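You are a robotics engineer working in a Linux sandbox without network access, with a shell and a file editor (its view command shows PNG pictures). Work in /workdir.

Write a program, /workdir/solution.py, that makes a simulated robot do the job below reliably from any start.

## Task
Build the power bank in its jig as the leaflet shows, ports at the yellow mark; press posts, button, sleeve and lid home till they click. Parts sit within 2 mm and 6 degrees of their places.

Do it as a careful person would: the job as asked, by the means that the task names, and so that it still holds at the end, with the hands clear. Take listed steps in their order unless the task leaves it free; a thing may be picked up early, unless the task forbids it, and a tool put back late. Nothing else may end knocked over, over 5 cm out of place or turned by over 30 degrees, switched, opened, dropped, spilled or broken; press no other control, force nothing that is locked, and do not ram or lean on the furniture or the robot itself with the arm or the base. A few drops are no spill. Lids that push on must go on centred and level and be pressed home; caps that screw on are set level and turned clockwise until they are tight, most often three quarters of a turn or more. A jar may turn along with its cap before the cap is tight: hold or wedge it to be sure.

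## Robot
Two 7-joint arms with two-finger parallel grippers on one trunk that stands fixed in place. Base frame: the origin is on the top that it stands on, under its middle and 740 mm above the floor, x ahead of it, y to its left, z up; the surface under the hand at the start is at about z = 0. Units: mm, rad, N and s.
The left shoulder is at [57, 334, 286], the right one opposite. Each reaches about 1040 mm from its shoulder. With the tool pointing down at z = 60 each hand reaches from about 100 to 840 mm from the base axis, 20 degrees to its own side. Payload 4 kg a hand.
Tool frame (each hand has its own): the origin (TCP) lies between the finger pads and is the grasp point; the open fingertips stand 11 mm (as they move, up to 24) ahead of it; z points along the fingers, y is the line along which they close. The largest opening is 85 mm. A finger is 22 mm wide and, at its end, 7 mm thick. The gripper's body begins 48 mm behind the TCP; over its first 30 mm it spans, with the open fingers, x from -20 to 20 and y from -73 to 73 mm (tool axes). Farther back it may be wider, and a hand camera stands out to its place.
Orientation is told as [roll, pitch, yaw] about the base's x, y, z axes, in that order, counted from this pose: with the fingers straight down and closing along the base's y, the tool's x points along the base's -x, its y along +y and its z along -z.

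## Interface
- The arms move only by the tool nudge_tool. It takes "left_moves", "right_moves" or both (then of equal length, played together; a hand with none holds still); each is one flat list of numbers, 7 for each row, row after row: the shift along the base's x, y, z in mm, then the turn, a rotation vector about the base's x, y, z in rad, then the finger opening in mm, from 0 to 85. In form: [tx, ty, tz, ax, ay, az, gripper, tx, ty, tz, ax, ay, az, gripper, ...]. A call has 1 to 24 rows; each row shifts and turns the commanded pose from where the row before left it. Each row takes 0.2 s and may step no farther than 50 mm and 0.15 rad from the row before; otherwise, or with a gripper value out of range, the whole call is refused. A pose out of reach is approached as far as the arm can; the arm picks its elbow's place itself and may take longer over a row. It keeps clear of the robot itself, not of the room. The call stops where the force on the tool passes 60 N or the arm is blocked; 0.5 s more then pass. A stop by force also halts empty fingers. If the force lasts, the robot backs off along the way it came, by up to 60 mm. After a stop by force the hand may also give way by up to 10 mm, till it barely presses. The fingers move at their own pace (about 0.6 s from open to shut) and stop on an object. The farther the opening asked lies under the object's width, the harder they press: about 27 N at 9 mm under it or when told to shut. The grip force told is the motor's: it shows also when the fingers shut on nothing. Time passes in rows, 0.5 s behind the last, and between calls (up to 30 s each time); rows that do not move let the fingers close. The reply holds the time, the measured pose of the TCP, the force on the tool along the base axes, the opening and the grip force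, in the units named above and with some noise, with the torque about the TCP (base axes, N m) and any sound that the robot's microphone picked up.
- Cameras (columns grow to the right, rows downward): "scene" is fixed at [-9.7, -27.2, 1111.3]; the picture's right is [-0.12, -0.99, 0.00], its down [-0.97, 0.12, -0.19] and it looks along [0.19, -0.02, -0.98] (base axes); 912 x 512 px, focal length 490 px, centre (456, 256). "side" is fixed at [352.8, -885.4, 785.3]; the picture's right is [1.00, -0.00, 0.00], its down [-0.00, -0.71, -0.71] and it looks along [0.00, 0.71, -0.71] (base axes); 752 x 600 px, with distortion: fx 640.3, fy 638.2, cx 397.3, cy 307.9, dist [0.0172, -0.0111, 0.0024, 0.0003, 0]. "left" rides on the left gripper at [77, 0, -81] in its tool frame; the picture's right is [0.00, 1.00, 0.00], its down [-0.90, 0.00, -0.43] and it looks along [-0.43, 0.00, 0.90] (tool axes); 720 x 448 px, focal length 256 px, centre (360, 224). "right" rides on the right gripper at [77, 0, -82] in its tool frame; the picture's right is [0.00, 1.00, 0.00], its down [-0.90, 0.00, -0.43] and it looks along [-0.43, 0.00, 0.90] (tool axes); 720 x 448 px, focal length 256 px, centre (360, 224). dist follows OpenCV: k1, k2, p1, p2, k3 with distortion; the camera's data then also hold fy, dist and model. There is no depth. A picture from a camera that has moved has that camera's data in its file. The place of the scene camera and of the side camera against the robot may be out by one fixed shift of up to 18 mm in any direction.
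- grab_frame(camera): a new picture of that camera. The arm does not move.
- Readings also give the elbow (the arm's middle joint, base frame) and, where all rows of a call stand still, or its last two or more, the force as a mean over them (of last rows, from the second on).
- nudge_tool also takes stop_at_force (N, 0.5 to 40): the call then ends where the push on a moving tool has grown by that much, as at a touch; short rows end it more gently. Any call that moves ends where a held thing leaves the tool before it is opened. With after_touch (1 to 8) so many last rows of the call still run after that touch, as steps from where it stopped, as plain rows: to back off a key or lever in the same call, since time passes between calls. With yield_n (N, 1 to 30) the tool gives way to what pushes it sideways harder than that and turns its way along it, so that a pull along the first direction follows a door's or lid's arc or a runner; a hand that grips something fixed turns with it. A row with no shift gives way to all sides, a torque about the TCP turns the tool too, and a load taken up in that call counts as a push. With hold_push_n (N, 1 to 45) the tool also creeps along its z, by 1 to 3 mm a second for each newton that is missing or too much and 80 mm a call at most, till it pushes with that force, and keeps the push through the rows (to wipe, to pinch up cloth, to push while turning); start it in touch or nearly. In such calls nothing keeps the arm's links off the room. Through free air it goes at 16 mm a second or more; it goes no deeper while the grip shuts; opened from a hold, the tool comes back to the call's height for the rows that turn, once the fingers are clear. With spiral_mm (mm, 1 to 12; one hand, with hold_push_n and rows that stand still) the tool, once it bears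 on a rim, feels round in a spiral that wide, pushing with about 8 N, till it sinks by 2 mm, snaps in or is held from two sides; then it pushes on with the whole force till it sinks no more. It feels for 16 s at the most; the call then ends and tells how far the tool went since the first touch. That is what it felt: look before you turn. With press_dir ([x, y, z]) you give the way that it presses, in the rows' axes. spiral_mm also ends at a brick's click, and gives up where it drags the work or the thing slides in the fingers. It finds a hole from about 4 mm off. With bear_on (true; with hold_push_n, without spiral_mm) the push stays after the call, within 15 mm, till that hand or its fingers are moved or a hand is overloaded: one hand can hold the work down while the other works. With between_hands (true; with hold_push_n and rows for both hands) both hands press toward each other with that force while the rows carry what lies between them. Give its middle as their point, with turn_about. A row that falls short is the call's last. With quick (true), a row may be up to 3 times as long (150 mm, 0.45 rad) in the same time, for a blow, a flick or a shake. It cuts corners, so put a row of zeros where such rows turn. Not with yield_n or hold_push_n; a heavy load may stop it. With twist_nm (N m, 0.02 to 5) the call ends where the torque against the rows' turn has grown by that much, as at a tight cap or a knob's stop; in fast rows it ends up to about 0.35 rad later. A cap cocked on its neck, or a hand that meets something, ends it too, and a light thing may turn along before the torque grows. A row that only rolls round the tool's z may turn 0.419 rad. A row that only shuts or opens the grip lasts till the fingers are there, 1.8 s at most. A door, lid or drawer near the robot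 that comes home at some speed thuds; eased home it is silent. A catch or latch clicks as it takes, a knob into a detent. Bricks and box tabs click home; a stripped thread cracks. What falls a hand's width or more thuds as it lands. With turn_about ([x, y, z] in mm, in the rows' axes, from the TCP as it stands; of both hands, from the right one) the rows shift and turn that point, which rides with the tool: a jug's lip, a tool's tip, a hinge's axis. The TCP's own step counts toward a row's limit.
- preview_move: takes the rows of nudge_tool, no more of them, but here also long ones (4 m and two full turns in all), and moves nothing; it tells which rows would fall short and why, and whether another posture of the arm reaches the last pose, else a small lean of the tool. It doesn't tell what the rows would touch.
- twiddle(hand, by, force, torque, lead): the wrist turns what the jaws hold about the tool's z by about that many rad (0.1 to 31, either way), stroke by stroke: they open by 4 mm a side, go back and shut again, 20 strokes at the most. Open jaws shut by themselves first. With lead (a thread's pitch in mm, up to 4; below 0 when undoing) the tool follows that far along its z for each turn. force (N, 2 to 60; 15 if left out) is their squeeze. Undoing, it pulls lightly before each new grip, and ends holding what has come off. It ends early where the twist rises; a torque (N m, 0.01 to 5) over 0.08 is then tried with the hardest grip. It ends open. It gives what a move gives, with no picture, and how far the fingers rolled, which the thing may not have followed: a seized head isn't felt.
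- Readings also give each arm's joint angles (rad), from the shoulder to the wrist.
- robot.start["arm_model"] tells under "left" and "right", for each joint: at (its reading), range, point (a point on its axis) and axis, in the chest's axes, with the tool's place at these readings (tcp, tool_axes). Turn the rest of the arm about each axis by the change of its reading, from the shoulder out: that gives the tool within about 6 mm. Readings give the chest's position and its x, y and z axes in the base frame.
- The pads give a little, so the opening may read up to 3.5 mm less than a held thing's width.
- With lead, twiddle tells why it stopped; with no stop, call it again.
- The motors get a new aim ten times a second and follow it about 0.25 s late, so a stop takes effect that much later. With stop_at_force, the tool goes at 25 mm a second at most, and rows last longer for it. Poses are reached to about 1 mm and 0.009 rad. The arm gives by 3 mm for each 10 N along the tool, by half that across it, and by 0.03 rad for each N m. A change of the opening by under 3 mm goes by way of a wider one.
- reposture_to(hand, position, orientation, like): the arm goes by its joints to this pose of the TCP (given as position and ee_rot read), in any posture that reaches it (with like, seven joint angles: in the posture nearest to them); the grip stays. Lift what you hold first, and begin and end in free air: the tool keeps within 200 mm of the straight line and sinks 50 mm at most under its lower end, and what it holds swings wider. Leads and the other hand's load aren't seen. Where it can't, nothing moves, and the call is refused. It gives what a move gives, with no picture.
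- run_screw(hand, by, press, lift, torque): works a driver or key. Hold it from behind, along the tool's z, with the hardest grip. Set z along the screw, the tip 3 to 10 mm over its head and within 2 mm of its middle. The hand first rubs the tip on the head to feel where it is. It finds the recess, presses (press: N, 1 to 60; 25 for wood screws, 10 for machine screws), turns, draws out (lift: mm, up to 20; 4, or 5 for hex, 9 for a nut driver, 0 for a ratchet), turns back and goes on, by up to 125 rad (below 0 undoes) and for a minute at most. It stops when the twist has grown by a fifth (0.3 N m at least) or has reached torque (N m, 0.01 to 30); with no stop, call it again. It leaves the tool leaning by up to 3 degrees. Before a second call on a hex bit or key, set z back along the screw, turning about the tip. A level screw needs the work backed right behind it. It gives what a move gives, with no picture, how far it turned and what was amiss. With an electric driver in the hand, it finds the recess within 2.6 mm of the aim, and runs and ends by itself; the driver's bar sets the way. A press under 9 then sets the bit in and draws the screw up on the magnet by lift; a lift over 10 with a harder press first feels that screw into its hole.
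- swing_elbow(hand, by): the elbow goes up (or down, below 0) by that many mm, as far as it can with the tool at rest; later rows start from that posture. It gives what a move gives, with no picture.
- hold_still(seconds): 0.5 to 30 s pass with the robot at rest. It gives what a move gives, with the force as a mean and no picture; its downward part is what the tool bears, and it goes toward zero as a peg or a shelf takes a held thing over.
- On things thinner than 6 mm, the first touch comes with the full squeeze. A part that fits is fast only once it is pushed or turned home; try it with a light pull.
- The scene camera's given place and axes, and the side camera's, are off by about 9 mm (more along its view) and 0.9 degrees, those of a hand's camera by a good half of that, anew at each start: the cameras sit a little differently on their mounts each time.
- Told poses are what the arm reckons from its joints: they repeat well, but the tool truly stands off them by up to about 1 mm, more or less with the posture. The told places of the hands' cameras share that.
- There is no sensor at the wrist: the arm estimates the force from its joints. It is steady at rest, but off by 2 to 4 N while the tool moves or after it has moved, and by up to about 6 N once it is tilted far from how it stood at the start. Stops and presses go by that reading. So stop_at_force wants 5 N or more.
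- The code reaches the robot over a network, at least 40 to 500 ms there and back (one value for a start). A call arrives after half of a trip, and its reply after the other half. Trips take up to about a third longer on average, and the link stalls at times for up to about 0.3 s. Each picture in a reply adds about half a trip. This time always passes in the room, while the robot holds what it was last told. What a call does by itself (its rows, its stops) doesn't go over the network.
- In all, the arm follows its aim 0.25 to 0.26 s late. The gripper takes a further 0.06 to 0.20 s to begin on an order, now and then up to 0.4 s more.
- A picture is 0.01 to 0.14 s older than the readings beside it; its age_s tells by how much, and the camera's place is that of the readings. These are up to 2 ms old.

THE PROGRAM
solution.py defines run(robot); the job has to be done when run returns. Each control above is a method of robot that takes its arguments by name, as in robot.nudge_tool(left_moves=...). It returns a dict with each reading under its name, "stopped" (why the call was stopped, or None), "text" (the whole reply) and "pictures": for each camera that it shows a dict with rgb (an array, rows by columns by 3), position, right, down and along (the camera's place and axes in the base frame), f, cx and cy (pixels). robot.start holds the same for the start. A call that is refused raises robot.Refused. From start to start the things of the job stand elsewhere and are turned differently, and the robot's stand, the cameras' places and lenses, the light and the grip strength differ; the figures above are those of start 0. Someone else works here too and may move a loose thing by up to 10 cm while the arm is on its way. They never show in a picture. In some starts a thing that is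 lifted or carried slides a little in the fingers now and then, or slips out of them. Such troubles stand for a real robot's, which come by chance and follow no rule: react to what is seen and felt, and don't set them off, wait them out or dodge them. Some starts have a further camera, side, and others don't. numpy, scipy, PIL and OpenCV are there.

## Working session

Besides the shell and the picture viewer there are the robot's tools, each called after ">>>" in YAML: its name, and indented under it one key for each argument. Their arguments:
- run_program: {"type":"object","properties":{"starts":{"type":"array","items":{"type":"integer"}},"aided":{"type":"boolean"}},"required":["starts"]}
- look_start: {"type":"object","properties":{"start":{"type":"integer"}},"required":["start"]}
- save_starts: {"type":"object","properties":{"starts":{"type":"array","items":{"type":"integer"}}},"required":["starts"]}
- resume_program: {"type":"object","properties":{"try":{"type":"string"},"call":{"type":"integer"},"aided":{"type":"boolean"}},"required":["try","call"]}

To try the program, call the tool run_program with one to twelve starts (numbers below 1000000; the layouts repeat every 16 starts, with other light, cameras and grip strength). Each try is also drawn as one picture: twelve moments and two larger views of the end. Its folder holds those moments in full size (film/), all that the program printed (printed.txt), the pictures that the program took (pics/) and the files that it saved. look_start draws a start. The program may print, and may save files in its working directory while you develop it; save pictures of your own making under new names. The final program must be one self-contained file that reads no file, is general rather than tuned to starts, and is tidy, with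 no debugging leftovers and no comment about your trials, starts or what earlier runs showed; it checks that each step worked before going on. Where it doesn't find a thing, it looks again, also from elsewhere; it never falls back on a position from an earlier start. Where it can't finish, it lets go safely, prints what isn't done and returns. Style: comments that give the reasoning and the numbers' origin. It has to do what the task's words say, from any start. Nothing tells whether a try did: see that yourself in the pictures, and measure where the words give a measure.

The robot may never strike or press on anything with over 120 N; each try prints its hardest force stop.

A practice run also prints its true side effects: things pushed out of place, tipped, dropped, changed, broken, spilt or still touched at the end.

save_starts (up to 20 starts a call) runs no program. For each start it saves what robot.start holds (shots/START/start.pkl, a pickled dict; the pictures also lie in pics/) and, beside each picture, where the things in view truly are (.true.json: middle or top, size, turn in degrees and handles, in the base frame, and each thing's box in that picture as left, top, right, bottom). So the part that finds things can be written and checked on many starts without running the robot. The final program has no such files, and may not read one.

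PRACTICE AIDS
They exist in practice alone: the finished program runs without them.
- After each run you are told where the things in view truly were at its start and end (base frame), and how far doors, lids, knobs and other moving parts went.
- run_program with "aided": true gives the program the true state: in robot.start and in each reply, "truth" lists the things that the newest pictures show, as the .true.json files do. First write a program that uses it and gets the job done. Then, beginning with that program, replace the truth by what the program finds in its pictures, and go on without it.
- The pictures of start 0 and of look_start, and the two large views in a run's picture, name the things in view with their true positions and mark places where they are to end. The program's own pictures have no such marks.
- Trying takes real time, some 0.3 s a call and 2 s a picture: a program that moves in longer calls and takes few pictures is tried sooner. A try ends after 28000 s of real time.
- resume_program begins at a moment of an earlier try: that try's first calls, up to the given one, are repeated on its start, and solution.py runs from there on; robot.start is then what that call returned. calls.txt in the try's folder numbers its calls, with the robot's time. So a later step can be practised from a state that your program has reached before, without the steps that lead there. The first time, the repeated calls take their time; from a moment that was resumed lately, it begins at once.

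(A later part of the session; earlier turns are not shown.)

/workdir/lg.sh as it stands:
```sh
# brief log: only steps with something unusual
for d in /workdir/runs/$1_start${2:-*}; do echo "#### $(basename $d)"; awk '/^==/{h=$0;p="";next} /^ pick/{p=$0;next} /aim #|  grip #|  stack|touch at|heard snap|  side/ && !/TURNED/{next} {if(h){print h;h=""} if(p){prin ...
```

>>> run_program:
  starts: [52,58,59,60,61,62]
  aided: true

```text
start 52: the program ran to its end; ended at 306 s after 167 calls; force stops 0; side effects: none; picture: runs/020_start52/film.png
truly, at the start (base frame, mm): case foot middle [291.0, 222.0, 13.0], turned -90.0 degrees; minus rail middle [357.0, 222.0, 17.0], turned -90.0 degrees; deep cell spacer middle [224.0, 217.0, 10.0], turned -95.0 degrees; shallow cell spacer middle [541.0, 309.0, 12.0], turned 118.0 degrees; plus rail middle [291.0, -222.0, 17.0], turned -90.0 degrees; charging board middle [263.0, -55.0, 14.0], turned -118.0 degrees; round cell middle [183.0, 207.0, 34.0], turned 87.0 degrees; round cell middle [438.0, 258.0, 42.0], turned 10.0 degrees; round cell middle [473.0, 195.0, 42.0], turned -169.0 degrees; round cell middle [573.0, -247.0, 34.0], turned 38.0 degrees; round cell middle [221.0, -315.0, 34.0], turned 127.0 degrees; round cell middle [446.0, -444.0, 34.0], turned -159.0 degrees; brass post middle [465.0, 352.0, 53.0], turned -90.0 degrees; brass post middle [465.0, -352.0, 53.0], turned -90.0 degrees; push button middle [190.0, 51.0, 5.0], turned -64.0 degrees; case sleeve middle [602.0, -375.0, 44.0], turned -91.0 degrees
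truly, at the end (base frame, mm): case foot middle [380.0, -1.0, 27.0], turned -90.0 degrees; minus rail middle [357.0, 222.0, 17.0], turned -90.0 degrees; deep cell spacer middle [224.0, 217.0, 10.0], turned -95.0 degrees; shallow cell spacer middle [541.0, 309.0, 12.0], turned 118.0 degrees; plus rail middle [291.0, -222.0, 17.0], turned -90.0 degrees; charging board middle [263.0, -55.0, 14.0], turned -118.0 degrees; round cell middle [183.0, 207.0, 34.0], turned 87.0 degrees; round cell middle [438.0, 258.0, 42.0], turned 10.0 degrees; round cell middle [473.0, 195.0, 42.0], turned -170.0 degrees; round cell middle [573.0, -247.0, 34.0], turned 38.0 degrees; round cell middle [221.0, -315.0, 34.0], turned 127.0 degrees; round cell middle [446.0, -444.0, 34.0], turned -159.0 degrees; brass post middle [380.0, 72.0, 69.0], turned 176.0 degrees; brass post middle [539.0, -18.0, 4.0], turned 0.0 degrees; push button middle [190.0, 51.0, 5.0], turned -64.0 degrees; case sleeve middle [602.0, -375.0, 44.0], turned -91.0 degrees

start 58: the program ran to its end; ended at 1651 s after 855 calls; force stops 0; side effects: none; picture: runs/020_start58/film.png
truly, at the start (base frame, mm): case foot middle [141.0, 60.0, 5.0], turned 85.0 degrees; minus rail middle [307.0, 122.0, 17.0], turned -90.0 degrees; deep cell spacer middle [373.0, 122.0, 18.0], turned -90.0 degrees; shallow cell spacer middle [520.0, 170.0, 11.0], turned -8.0 degrees; plus rail middle [241.0, -322.0, 17.0], turned -90.0 degrees; charging board middle [392.0, -503.0, 6.0], turned 177.0 degrees; round cell middle [156.0, 209.0, 34.0], turned -104.0 degrees; round cell middle [461.0, 329.0, 34.0], turned -87.0 degrees; round cell middle [583.0, 233.0, 34.0], turned 30.0 degrees; round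 cell middle [118.0, -176.0, 34.0], turned -121.0 degrees; round cell middle [391.0, -198.0, 42.0], turned -176.0 degrees; round cell middle [321.0, -232.0, 42.0], turned 99.0 degrees; brass post middle [415.0, 252.0, 53.0], turned -90.0 degrees; brass post middle [415.0, -452.0, 53.0], turned -90.0 degrees; push button middle [267.0, -55.0, 13.0], turned 81.0 degrees; case sleeve middle [439.0, -322.0, 52.0], turned -90.0 degrees
truly, at the end (base frame, mm): case foot middle [330.0, -99.0, 27.0], turned 90.0 degrees; minus rail middle [329.0, -100.0, 34.0], turned -90.0 degrees; deep cell spacer middle [330.0, -100.0, 46.0], turned 90.0 degrees; shallow cell spacer middle [329.0, -100.0, 97.0], turned -90.0 degrees; plus rail middle [330.0, -99.0, 106.0], turned -90.0 degrees; charging board middle [330.0, -99.0, 114.0], turned -90.0 degrees; round cell middle [329.0, -155.0, 70.0], turned 31.0 degrees; round cell middle [329.0, -67.0, 70.0], turned -177.0 degrees; round cell middle [330.0, -111.0, 70.0], turned 138.0 degrees; round cell middle [330.0, -133.0, 70.0], turned -102.0 degrees; round cell middle [329.0, -45.0, 70.0], turned -101.0 degrees; round cell middle [329.0, -89.0, 70.0], turned 9.0 degrees; brass post middle [330.0, -172.0, 69.0], turned -61.0 degrees; brass post middle [330.0, -26.0, 69.0], turned 10.0 degrees; push button middle [330.0, -147.0, 117.0], turned 19.0 degrees; case sleeve middle [239.0, -100.0, 23.0], turned -90.0 degrees

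start 59: the program ran to its end; ended at 756 s after 478 calls; force stops 0; side effects: none; picture: runs/020_start59/film.png
truly, at the start (base frame, mm): case foot middle [191.0, 272.0, 13.0], turned -90.0 degrees; minus rail middle [257.0, 272.0, 17.0], turned -90.0 degrees; deep cell spacer middle [377.0, 152.0, 18.0], turned 98.0 degrees; shallow cell spacer middle [84.0, 113.0, 6.0], turned -95.0 degrees; plus rail middle [191.0, -172.0, 17.0], turned -90.0 degrees; charging board middle [257.0, -172.0, 21.0], turned -90.0 degrees; round cell middle [399.0, 330.0, 42.0], turned -110.0 degrees; round cell middle [418.0, 404.0, 42.0], turned 100.0 degrees; round cell middle [321.0, 197.0, 42.0], turned -157.0 degrees; round cell middle [120.0, -129.0, 34.0], turned -135.0 degrees; round cell middle [89.0, -234.0, 34.0], turned -150.0 degrees; round cell middle [394.0, -401.0, 34.0], turned -69.0 degrees; brass post middle [365.0, 402.0, 53.0], turned -90.0 degrees; brass post middle [365.0, -302.0, 53.0], turned -90.0 degrees; push button middle [180.0, -8.0, 13.0], turned 89.0 degrees; case sleeve middle [389.0, -172.0, 52.0], turned -90.0 degrees
truly, at the end (base frame, mm): case foot middle [280.0, 50.0, 27.0], turned -90.0 degrees; minus rail middle [280.0, 50.0, 34.0], turned -90.0 degrees; deep cell spacer middle [280.0, 50.0, 46.0], turned 90.0 degrees; shallow cell spacer middle [315.0, 53.0, 28.0], turned -89.0 degrees; plus rail middle [191.0, -172.0, 17.0], turned -90.0 degrees; charging board middle [257.0, -172.0, 21.0], turned -90.0 degrees; round cell middle [280.0, 106.0, 70.0], turned 161.0 degrees; round cell middle [280.0, 83.0, 70.0], turned -5.0 degrees; round cell middle [280.0, 39.0, 70.0], turned 143.0 degrees; round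 cell middle [280.0, 17.0, 70.0], turned -179.0 degrees; round cell middle [281.0, -5.0, 70.0], turned -135.0 degrees; round cell middle [280.0, 61.0, 70.0], turned 36.0 degrees; brass post middle [280.0, 123.0, 69.0], turned 165.0 degrees; brass post middle [281.0, -23.0, 69.0], turned 0.0 degrees; push button middle [180.0, -8.0, 13.0], turned 89.0 degrees; case sleeve middle [389.0, -172.0, 52.0], turned -90.0 degrees

start 60: the program ran to its end; ended at 1405 s after 723 calls; force stops 0; side effects: none; picture: runs/020_start60/film.png
truly, at the start (base frame, mm): case foot middle [213.0, 288.0, 13.0], turned 47.0 degrees; minus rail middle [307.0, 272.0, 17.0], turned -90.0 degrees; deep cell spacer middle [202.0, 49.0, 18.0], turned -31.0 degrees; shallow cell spacer middle [578.0, 358.0, 6.0], turned -136.0 degrees; plus rail middle [241.0, -172.0, 17.0], turned -90.0 degrees; charging board middle [161.0, -138.0, 11.0], turned -52.0 degrees; round cell middle [171.0, 166.0, 34.0], turned -31.0 degrees; round cell middle [240.0, 133.0, 42.0], turned 77.0 degrees; round cell middle [396.0, 297.0, 42.0], turned -13.0 degrees; round cell middle [244.0, -367.0, 34.0], turned 103.0 degrees; round cell middle [291.0, -103.0, 42.0], turned 11.0 degrees; round cell middle [410.0, -27.0, 42.0], turned 16.0 degrees; brass post middle [415.0, 402.0, 53.0], turned -90.0 degrees; brass post middle [415.0, -302.0, 53.0], turned -90.0 degrees; push button middle [454.0, -124.0, 13.0], turned 147.0 degrees; case sleeve middle [550.0, -307.0, 44.0], turned 79.0 degrees
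truly, at the end (base frame, mm): case foot middle [331.0, 50.0, 27.0], turned -90.0 degrees; minus rail middle [331.0, 50.0, 34.0], turned -90.0 degrees; deep cell spacer middle [331.0, 50.0, 46.0], turned -90.0 degrees; shallow cell spacer middle [331.0, 50.0, 97.0], turned 90.0 degrees; plus rail middle [331.0, 50.0, 106.0], turned -90.0 degrees; charging board middle [331.0, 50.0, 114.0], turned -90.0 degrees; round cell middle [331.0, 39.0, 70.0], turned -1.0 degrees; round cell middle [331.0, -5.0, 70.0], turned 176.0 degrees; round cell middle [331.0, 105.0, 70.0], turned -102.0 degrees; round cell middle [330.0, 17.0, 70.0], turned -152.0 degrees; round cell middle [331.0, 83.0, 70.0], turned 56.0 degrees; round cell middle [331.0, 61.0, 70.0], turned 61.0 degrees; brass post middle [331.0, 123.0, 69.0], turned 169.0 degrees; brass post middle [331.0, -23.0, 69.0], turned 0.0 degrees; push button middle [330.0, 2.0, 117.0], turned -157.0 degrees; case sleeve middle [331.0, 50.0, 72.0], turned 90.0 degrees

start 61: the program ran to its end; ended at 367 s after 200 calls; force stops 0; side effects: none; picture: runs/020_start61/film.png
truly, at the start (base frame, mm): case foot middle [241.0, 335.0, 12.0], turned -21.0 degrees; minus rail middle [357.0, 222.0, 17.0], turned -90.0 degrees; deep cell spacer middle [204.0, -8.0, 10.0], turned -99.0 degrees; shallow cell spacer middle [489.0, 222.0, 14.0], turned -90.0 degrees; plus rail middle [291.0, -222.0, 17.0], turned -90.0 degrees; charging board middle [235.0, -322.0, 6.0], turned -92.0 degrees; round cell middle [448.0, 202.0, 42.0], turned 53.0 degrees; round cell middle [207.0, 241.0, 34.0], turned 45.0 degrees; round cell middle [630.0, 289.0, 34.0], turned 114.0 degrees; round cell middle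 [458.0, -85.0, 42.0], turned -10.0 degrees; round cell middle [213.0, -211.0, 34.0], turned -37.0 degrees; round cell middle [301.0, -440.0, 34.0], turned 103.0 degrees; brass post middle [465.0, 352.0, 53.0], turned -90.0 degrees; brass post middle [465.0, -352.0, 53.0], turned -90.0 degrees; push button middle [339.0, -234.0, 13.0], turned 162.0 degrees; case sleeve middle [570.0, -300.0, 49.0], turned 50.0 degrees
truly, at the end (base frame, mm): case foot middle [380.0, 0.0, 27.0], turned 90.0 degrees; minus rail middle [357.0, 222.0, 17.0], turned -90.0 degrees; deep cell spacer middle [204.0, -8.0, 10.0], turned -99.0 degrees; shallow cell spacer middle [489.0, 222.0, 14.0], turned -90.0 degrees; plus rail middle [291.0, -222.0, 17.0], turned -90.0 degrees; charging board middle [235.0, -322.0, 6.0], turned -92.0 degrees; round cell middle [448.0, 202.0, 42.0], turned 53.0 degrees; round cell middle [207.0, 241.0, 34.0], turned 45.0 degrees; round cell middle [630.0, 289.0, 34.0], turned 114.0 degrees; round cell middle [458.0, -85.0, 42.0], turned -10.0 degrees; round cell middle [213.0, -211.0, 34.0], turned -37.0 degrees; round cell middle [301.0, -440.0, 34.0], turned 103.0 degrees; brass post middle [380.0, 73.0, 69.0], turned 129.0 degrees; brass post middle [382.0, -68.0, 70.0], turned -75.0 degrees; push button middle [339.0, -234.0, 13.0], turned 162.0 degrees; case sleeve middle [570.0, -300.0, 49.0], turned 50.0 degrees

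start 62: the program ran to its end; ended at 1278 s after 662 calls; force stops 0; side effects: none; picture: runs/020_start62/film.png
truly, at the start (base frame, mm): case foot middle [179.0, 249.0, 10.0], turned -117.0 degrees; minus rail middle [307.0, 272.0, 17.0], turned -90.0 degrees; deep cell spacer middle [373.0, 272.0, 18.0], turned -90.0 degrees; shallow cell spacer middle [439.0, 272.0, 14.0], turned -90.0 degrees; plus rail middle [241.0, -172.0, 17.0], turned -90.0 degrees; charging board middle [449.0, 38.0, 14.0], turned 92.0 degrees; round cell middle [584.0, 351.0, 34.0], turned 132.0 degrees; round cell middle [187.0, 396.0, 34.0], turned 66.0 degrees; round cell middle [241.0, 101.0, 42.0], turned 57.0 degrees; round cell middle [360.0, -254.0, 42.0], turned -150.0 degrees; round cell middle [467.0, -293.0, 42.0], turned 161.0 degrees; round cell middle [231.0, -365.0, 34.0], turned -100.0 degrees; brass post middle [415.0, 402.0, 53.0], turned -90.0 degrees; brass post middle [415.0, -302.0, 53.0], turned -90.0 degrees; push button middle [468.0, -27.0, 13.0], turned -82.0 degrees; case sleeve middle [532.0, -232.0, 49.0], turned 174.0 degrees
truly, at the end (base frame, mm): case foot middle [331.0, 51.0, 27.0], turned -90.0 degrees; minus rail middle [331.0, 51.0, 34.0], turned -90.0 degrees; deep cell spacer middle [331.0, 51.0, 46.0], turned -90.0 degrees; shallow cell spacer middle [439.0, 272.0, 14.0], turned -90.0 degrees; plus rail middle [241.0, -172.0, 17.0], turned -90.0 degrees; charging board middle [449.0, 38.0, 14.0], turned 92.0 degrees; round cell middle [266.0, 157.0, 17.0], turned -1.0 degrees; round cell middle [331.0, 18.0, 70.0], turned -50.0 degrees; round cell middle [331.0, 62.0, 70.0], turned 12.0 degrees; round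 cell middle [331.0, 84.0, 70.0], turned 179.0 degrees; round cell middle [331.0, 106.0, 70.0], turned -140.0 degrees; round cell middle [332.0, 40.0, 70.0], turned -176.0 degrees; brass post middle [331.0, 124.0, 69.0], turned 164.0 degrees; brass post middle [331.0, -22.0, 69.0], turned 0.0 degrees; push button middle [468.0, -27.0, 13.0], turned -82.0 degrees; case sleeve middle [532.0, -232.0, 49.0], turned 174.0 degrees
```

```bash
cd /workdir; sh lg.sh 020 | grep -v 'has slipped out\|recover call' | cut -c1-170
```

```text
#### 020_start52
survey 17 of 17 [380.78  -0.25  22.01] pics 26 []
== foot 0  t=117 call=56 pic=26
 pick right [291 221  12] c4.0 g0.0 o14 q0.84
  DROP at 2 call 77
   !heard thud
  on stack (array([380.11,  -0.19,  27.41]), np.float64(0.7434450906611177))
  PRESS call 93
== post -73  t=219 call=98 pic=37
 pick left [465 351  52] c2.0 g0.0 o14 q0.60
  DROP at 3 call 120
  MISS at 17.1 (aim 4.5) truth 380 73 z3-92 y176 t0
== post 73  t=259 call=131 pic=44
 pick right [ 465 -352   52] c2.0 g0.0 o14 q0.69
  DROP at 2 call 152
   !heard thud
  on stack None
  found post [540 -18   4] [ 0. -1.  0.] q0.72 truth 539 -18 z-24--12 y0 t90
  search 1s, effort 1, missing {}
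>> post: no hand can get at the post
>> post: no hand can get at the post
>> post: no hand can get at the post
>> post: no hand can get at the post
Traceback (most recent call last):
  File "solution.py", line 2016, in run
    try: main(Builder(SPY))
         ~~~~^^^^^^^^^^^^^^
  File "solution.py", line 2012, in main
    def main(B): B.build()
                 ~~~~~~~^^
  File "solution.py", line 1925, in build
    while self.bench.jig and self.todo and self.do_step(self.todo[0]):
                                           ~~~~~~~~~~~~^^^^^^^^^^^^^^
  File "solution.py", line 1969, in g
    c=before(s,*a,**k) if before else None; r=f(s,*a,**k)
                                              ~^^^^^^^^^^
  File "solution.py", line 1969, in g
    c=before(s,*a,**k) if before else None; r=f(s,*a,**k)
                                              ~^^^^^^^^^^
  File "solution.py", line 1897, in do_step
    if not (attempt and self.recover(step)):
                        ~~~~~~~~~~~~^^^^^^
  File "solution.py", line 1969, in g
    c=before(s,*a,**k) if before else None; r=f(s,*a,**k)
      ~~~~~~^^^^^^^^^^
  File "solution.py", line 2034, in _cap
    if DROP['m']>4: raise Stop()
                    ^^^^^^^^^^^^
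<run_path>.Stop

end t=306 real=388 cpu=64
#### 020_start58
survey 17 of 17 [330.33 -99.67  21.99] pics 26 []
== post -73  t=199 call=88 pic=35
 pick right [ 415 -452   52] c2.0 g0.0 o14 q0.73
  DROP at 3 call 110
  MISS at 16.6 (aim 4.5) truth 330 -26 z3-92 y10 t0
== post 73  t=259 call=128 pic=42
 pick left [414 251  52] c2.1 g0.0 o14 q0.80
  DROP at 2 call 149
   !heard thud
  on stack None
  found post [ 395 -179   20] [-0.   -0.98  0.18] q0.64 truth 396 -180 z-16-11 y122 t100
  search 1s, effort 1, missing {}
 pick right [ 395 -179   20] c2.9 g1.1 o14 q0.64
 handover [337 119 215] [-0.6   0.72 -0.35] call 180
>> post: the post does not click
 handover [330 181 239] [ 0. -1.  0.] call 219
== minus rail 0  t=502 call=256 pic=73
 pick right [306 121  17] c3.5 g0.0 o14 q0.82
  DROP at 2 call 276
  on stack (array([329.17, -99.75,  34.19]), np.float64(0.8532808984456366))
  PRESS call 291
== deep spacer 0  t=582 call=296 pic=84
 pick left [372 121  18] c2.3 g0.0 o14 q0.80
   !stop reposture_to stopped (left hand): the held thing left the tool; the commanded pose is now the measured one
   !heard thud
>> deep spacer: the left arm was stopped (stopped (left hand): the held thing left the tool; the commanded pose is now the measured one)
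  on stack None
  side deep spacer [476   0] up -0.0 TURNED
  found deep spacer [409  13  20] [-0. -1. -0.] q0.77 truth 409 14 z-14-10 y-77 t90
  search 3s, effort 1, missing {}
 pick left [409  13  20] c4.8 g0.7 o14 q0.77
  DROP at 0 call 340
  on stack None
  found deep spacer [388  76  20] [-0.  1.  0.] q0.80 truth 388 77 z-14-10 y-73 t90
  search 4s, effort 1, missing {}
 pick left [388  76  20] c4.8 g0.7 o14 q0.80
 handover [357 137 254] [-0.03 -0.79 -0.61] call 369
== cell -55  t=849 call=407 pic=113
 pick right [ 390 -197   41] c2.0 g0.0 o14 q0.79
  GRIP #115 [-0.3 -0.4 14.6|6 0 0] q0.74 w18.0 searched [ 0.3 -0.2 -0. ]
== cell -11  t=960 call=471 pic=127
 pick left [582 232  33] c2.2 g0.0 o14 q0.71
   !heard thud
   !stop nudge_tool stopped in row 1 (left hand): the held thing left the tool; the commanded pose is now the measured one
>> cell: the left hand did not get there (stopped in row 1 (left hand): the held thing left the tool; the commanded pose is now the measured one)
  on stack None
  found cell [355 -76  55] [ 0. -0.  1.] q0.88 truth 355 -77 z0-67 y-32 t0
  search 0s, effort 1, missing {}
== cell 11  t=1088 call=532 pic=142
 pick right [355 -76  55] c3.6 g1.5 o14 q0.88
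  DROP at 1 call 550
   !heard thud
  on stack None
  found cell [ 364 -110   55] [ 0. -0.  1.] q0.84 truth 364 -111 z0-67 y48 t0
  search 0s, effort 1, missing {}
== cell 33  t=1211 call=594 pic=159
 pick right [ 118 -175   33] c4.3 g1.0 o14 q0.73
  GRIP #161 [6.1 0.3 18.8|-4 22 0] q0.73 w18.0 searched [ 0.9  0.1 -0.5]
== shallow spacer 0  t=1312 call=655 pic=173
 pick left [520 169  10] c3.7 g1.5 o14 q0.78
>> shallow spacer: the shallow spacer is not where it was seen
  on stack None
  found shallow spacer [595 200   5] [-0.  0.  1.] q0.81 truth 596 201 z-22--10 y3 t0
  search 1s, effort 1, missing {}
 pick left [595 200   5] c2.3 g0.0 o14 q0.81
  GRIP #182 [0.2 -0.1 2.6|0 0 0] q0.61 w24.1  [0.  0.2 0. ]
  DROP at 4 call 703
  on stack (array([329.73, -99.94,  97.46]), np.float64(0.8188884942665865))
  PRESS call 721
== board 0  t=1496 call=761 pic=202
 pick right [ 392 -503    5] c2.1 g0.0 o14 q0.71
  GRIP #204 [5.7 -0.7 21.8|0 458 14] q0.62 w7.1 searched [ 0.5 -0.7  0.9]
== sleeve 0  t=1585 call=823 pic=218
 pick right [ 439 -321   51] c2.1 g0.0 o13 q0.81
  GRIP #220 [-0.4 0.5 25.8|0 6 1] q0.80 w29.9 searched [ 0.1  0.6 -0.1]
  DROP at 0 call 840
   !heard thud
  on stack None
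  found sleeve [239 -99  22] [0. 1. 0.] q0.71 truth 239 -100 z-14-16 y-90 t90
  search 3s, effort 1, missing {}
>> sleeve: no hand can get at the sleeve
>> sleeve: no hand can get at the sleeve
>> sleeve: no hand can get at the sleeve
>> sleeve: no hand can get at the sleeve
Traceback (most recent call last):
  File "solution.py", line 2016, in run
    try: main(Builder(SPY))
         ~~~~^^^^^^^^^^^^^^
  File "solution.py", line 2012, in main
    def main(B): B.build()
                 ~~~~~~~^^
  File "solution.py", line 1925, in build
    while self.bench.jig and self.todo and self.do_step(self.todo[0]):
                                           ~~~~~~~~~~~~^^^^^^^^^^^^^^
  File "solution.py", line 1969, in g
    c=before(s,*a,**k) if before else None; r=f(s,*a,**k)
                                              ~^^^^^^^^^^
  File "solution.py", line 1969, in g
    c=before(s,*a,**k) if before else None; r=f(s,*a,**k)
                                              ~^^^^^^^^^^
  File "solution.py", line 1897, in do_step
    if not (attempt and self.recover(step)):
                        ~~~~~~~~~~~~^^^^^^
  File "solution.py", line 1969, in g
    c=before(s,*a,**k) if before else None; r=f(s,*a,**k)
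      ~~~~~~^^^^^^^^^^
  File "solution.py", line 2034, in _cap
    if DROP['m']>4: raise Stop()
                    ^^^^^^^^^^^^
<run_path>.Stop

end t=1650 real=1610 cpu=161
#### 020_start59
survey 17 of 17 [280.3   50.22  22.  ] pics 26 []
== foot 0  t=114 call=56 pic=26
 pick left [190 272  12] c6.3 g2.0 o14 q0.84
  DROP at 3 call 79
  on stack (array([280.38,  50.35,  26.82]), np.float64(0.8113480136543866))
  PRESS call 95
== minus rail 0  t=302 call=169 pic=52
 pick right [256 272  17] c5.6 g0.0 o14 q0.77
  DROP at 3 call 191
   !heard thud
  on stack (array([280.41,  50.1 ,  33.98]), np.float64(0.8411448724483632))
  PRESS call 209
== deep spacer 0  t=375 call=214 pic=64
 pick left [377 152  17] c2.2 g0.0 o14 q0.79
  DROP at 2 call 234
  on stack (array([280.22,  51.07,  46.52]), np.float64(0.7810898200825335))
  PRESS call 249
== shallow spacer 0  t=691 call=443 pic=117
 pick right [ 84 113   6] c6.5 g2.5 o14 q0.68
  DROP at 1 call 461
  on stack None
  found shallow spacer [315  53  27] [ 0. -0.  1.] q0.78 truth 315 53 z0-12 y-89 t0
  search 1s, effort 1, missing {}
>> shallow spacer: no hand can get at the shallow spacer
>> shallow spacer: no hand can get at the shallow spacer
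>> shallow spacer: no hand can get at the shallow spacer
>> shallow spacer: no hand can get at the shallow spacer
Traceback (most recent call last):
  File "solution.py", line 2016, in run
    try: main(Builder(SPY))
         ~~~~^^^^^^^^^^^^^^
  File "solution.py", line 2012, in main
    def main(B): B.build()
                 ~~~~~~~^^
  File "solution.py", line 1925, in build
    while self.bench.jig and self.todo and self.do_step(self.todo[0]):
                                           ~~~~~~~~~~~~^^^^^^^^^^^^^^
  File "solution.py", line 1969, in g
    c=before(s,*a,**k) if before else None; r=f(s,*a,**k)
                                              ~^^^^^^^^^^
  File "solution.py", line 1969, in g
    c=before(s,*a,**k) if before else None; r=f(s,*a,**k)
                                              ~^^^^^^^^^^
  File "solution.py", line 1897, in do_step
    if not (attempt and self.recover(step)):
                        ~~~~~~~~~~~~^^^^^^
  File "solution.py", line 1969, in g
    c=before(s,*a,**k) if before else None; r=f(s,*a,**k)
      ~~~~~~^^^^^^^^^^
  File "solution.py", line 2034, in _cap
    if DROP['m']>4: raise Stop()
                    ^^^^^^^^^^^^
<run_path>.Stop

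end t=756 real=810 cpu=100
#### 020_start60
survey 17 of 17 [330.07  50.29  22.  ] pics 26 []
== post -73  t=229 call=91 pic=35
 pick left [414 402  52] c1.9 g0.0 o14 q0.65
  DROP at 3 call 113
  MISS at 15.2 (aim 4.5) truth 330 123 z3-92 y169 t0
== deep spacer 0  t=386 call=186 pic=58
 pick right [201  49  17] c2.5 g0.0 o14 q0.85
  DROP at 4 call 216
  on stack (array([329.46,  50.99,  46.49]), np.float64(0.784096743275286))
  PRESS call 234
== cell 11  t=650 call=329 pic=92
 pick right [239 133  41] c2.8 g0.0 o14 q0.70
  DROP at 1 call 347
   !heard thud
  on stack None
  found cell [403  39  17] [0. 1. 0.] q0.75 truth 404 39 z-15-6 y90 t90
  search 2s, effort 1, missing {}
== cell 55  t=829 call=423 pic=116
 pick left [403  39  17] c4.9 g1.1 o14 q0.75
 handover [ 235 -118  238] [ 0.03 -0.43 -0.9 ] call 438
== shallow spacer 0  t=934 call=473 pic=127
 pick left [577 358   6] c2.2 g0.0 o14 q0.81
  DROP at 3 call 497
  on stack (array([330.14,  51.03,  97.8 ]), np.float64(0.8151217829067922))
  PRESS call 513
== button 48  t=1117 call=581 pic=157
 pick right [ 453 -123   12] c2.1 g0.0 o14 q0.85
>> button: the button is not where it was seen
  on stack None
  found button [419 -40  13] [ 0. -0.  1.] q0.82 truth 420 -41 z-14--3 y159 t0
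  search 0s, effort 1, missing {}
 pick right [419 -40  13] c2.1 g0.0 o14 q0.82
  DROP at 4 call 629
== sleeve 0  t=1215 call=633 pic=171
 pick right [ 549 -306   43] c2.3 g0.0 o13 q0.70
  DROP at 2 call 655
  on stack (array([329.51,  50.66,  71.9 ]), np.float64(0.7265313274898618))
  PRESS call 672
== lid 0  t=1306 call=677 pic=182
 pick right [ 372 -171   13] c2.3 g0.0 o14 q0.82
  DROP at 3 call 700
  on stack (array([330.04,  50.45, 117.56]), np.float64(0.9148350340039914))
  PRESS call 717
   !stop nudge_tool stopped in row 2 (left hand): the held thing left the tool; the commanded pose is now the measured one
>> The power bank is built.
end t=1405 real=1409 cpu=120
#### 020_start61
survey 17 of 17 [380.62   0.79  22.  ] pics 26 []
== foot 0  t=124 call=56 pic=26
 pick left [241 335  11] c5.3 g2.0 o14 q0.84
  GRIP #29 [-1.1 0.8 -2.2|-2 -34 -8] q0.57 w30.0 searched [-0.5  0.2 -2.4]
  GRIP #31 [1.6 -0.5 2.1|2 34 5] q0.65 w30.0 searched [-0.3 -0.9 -0.3]
== post -73  t=218 call=99 pic=38
 pick left [464 352  52] c2.0 g0.0 o14 q0.70
  DROP at 2 call 119
   !heard thud
  on stack (array([379.34,  73.88,  69.57]), np.float64(0.8409030623498791))
== post 73  t=315 call=164 pic=56
 pick right [ 465 -351   52] c2.0 g0.0 o14 q0.62
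  DROP at 2 call 185
   !heard thud
  on stack None
  found post [576 -88  68] [-0.33 -0.12  0.94] q0.45 truth 382 -68 z3-93 y-75 t7
  search 25s, effort 1, missing {}
>> post: no hand can get at the post
>> post: no hand can get at the post
>> post: no hand can get at the post
>> post: no hand can get at the post
Traceback (most recent call last):
  File "solution.py", line 2016, in run
    try: main(Builder(SPY))
         ~~~~^^^^^^^^^^^^^^
  File "solution.py", line 2012, in main
    def main(B): B.build()
                 ~~~~~~~^^
  File "solution.py", line 1925, in build
    while self.bench.jig and self.todo and self.do_step(self.todo[0]):
                                           ~~~~~~~~~~~~^^^^^^^^^^^^^^
  File "solution.py", line 1969, in g
    c=before(s,*a,**k) if before else None; r=f(s,*a,**k)
                                              ~^^^^^^^^^^
  File "solution.py", line 1969, in g
    c=before(s,*a,**k) if before else None; r=f(s,*a,**k)
                                              ~^^^^^^^^^^
  File "solution.py", line 1897, in do_step
    if not (attempt and self.recover(step)):
                        ~~~~~~~~~~~~^^^^^^
  File "solution.py", line 1969, in g
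    c=before(s,*a,**k) if before else None; r=f(s,*a,**k)
      ~~~~~~^^^^^^^^^^
  File "solution.py", line 2034, in _cap
    if DROP['m']>4: raise Stop()
                    ^^^^^^^^^^^^
<run_path>.Stop

end t=366 real=496 cpu=93
#### 020_start62
survey 17 of 17 [330.13  50.29  22.  ] pics 26 []
== foot 0  t=123 call=56 pic=26
 pick left [178 248   9] c10.8 g4.6 o14 q0.89
>> foot: what is in the jig does not look as it was built
>> foot: what is in the jig does not look as it was built
>> foot: what is in the jig does not look as it was built
 SET DOWN call 94
 pick left [170 180   5] c5.1 g2.0 o14 q0.62
  DROP at 4 call 128
== deep spacer 0  t=399 call=238 pic=72
 pick left [372 272  18] c3.0 g0.0 o14 q0.85
  DROP at 0 call 256
   !heard thud
  on stack None
  found deep spacer [295  51  31] [-0.  0.  1.] q0.82 truth 295 51 z0-20 y-90 t0
  search 2s, effort 1, missing {}
== cell -55  t=514 call=309 pic=90
 pick left [584 351  33] c2.1 g0.0 o14 q0.75
  DROP at 0 call 327
   !heard thud
  on stack None
  found cell [266 154  17] [0. 1. 0.] q0.74 truth 266 157 z-15-6 y-1 t90
  search 2s, effort 1, missing {}
== cell -33  t=635 call=372 pic=106
 pick right [ 360 -253   42] c2.4 g0.0 o14 q0.60
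  DROP at 0 call 388
   !heard thud
  on stack None
  found cell [295  84  55] [-0.  0.  1.] q0.82 truth 295 84 z0-67 y-90 t0
  search 0s, effort 1, missing {}
== cell 33  t=854 call=503 pic=136
 pick left [186 396  33] c4.8 g2.0 o14 q0.71
  DROP at 2 call 524
  on stack (array([331.16,  18.14,  70.43]), np.float64(0.8471042890997856))
  PRESS call 539
== cell 55  t=930 call=544 pic=147
 pick right [266 154  17] c4.8 g1.1 o14 q0.74
  side cell [43  0] up -0.0 TURNED
 pick right [266 156  16] c8.5 g2.1 o14 q0.71
>> cell: the fingers met something on their way to the cell
  on stack None
  found cell [266 157  17] [-0.   -1.    0.01] q0.74 truth 266 157 z-15-6 y-1 t90
  search 2s, effort 1, missing {}
 pick right [266 157  17] c7.4 g2.1 o14 q0.74
>> cell: the fingers met something on their way to the cell
  on stack None
  found cell [266 157  17] [-0. -1.  0.] q0.74 truth 266 157 z-15-6 y-1 t90
  search 2s, effort 1, missing {}
 pick right [266 157  17] c7.4 g2.1 o14 q0.74
>> cell: the fingers met something on their way to the cell
  on stack None
  found cell [266 157  17] [-0. -1.  0.] q0.75 truth 266 157 z-15-6 y-1 t90
  search 2s, effort 1, missing {}
 pick right [266 157  17] c7.5 g2.1 o14 q0.75
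>> cell: the fingers met something on their way to the cell
  on stack None
  found cell [266 157  17] [-0.   -1.    0.01] q0.74 truth 266 157 z-15-6 y-1 t90
  search 2s, effort 1, missing {}
 pick right [266 157  17] c7.5 g2.1 o14 q0.74
>> cell: the fingers met something on their way to the cell
Traceback (most recent call last):
  File "solution.py", line 2016, in run
    try: main(Builder(SPY))
         ~~~~^^^^^^^^^^^^^^
  File "solution.py", line 2012, in main
    def main(B): B.build()
                 ~~~~~~~^^
  File "solution.py", line 1925, in build
    while self.bench.jig and self.todo and self.do_step(self.todo[0]):
                                           ~~~~~~~~~~~~^^^^^^^^^^^^^^
  File "solution.py", line 1969, in g
    c=before(s,*a,**k) if before else None; r=f(s,*a,**k)
                                              ~^^^^^^^^^^
  File "solution.py", line 1969, in g
    c=before(s,*a,**k) if before else None; r=f(s,*a,**k)
                                              ~^^^^^^^^^^
  File "solution.py", line 1897, in do_step
    if not (attempt and self.recover(step)):
                        ~~~~~~~~~~~~^^^^^^
  File "solution.py", line 1969, in g
    c=before(s,*a,**k) if before else None; r=f(s,*a,**k)
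      ~~~~~~^^^^^^^^^^
  File "solution.py", line 2034, in _cap
    if DROP['m']>4: raise Stop()
                    ^^^^^^^^^^^^
<run_path>.Stop

end t=1277 real=1283 cpu=165
```

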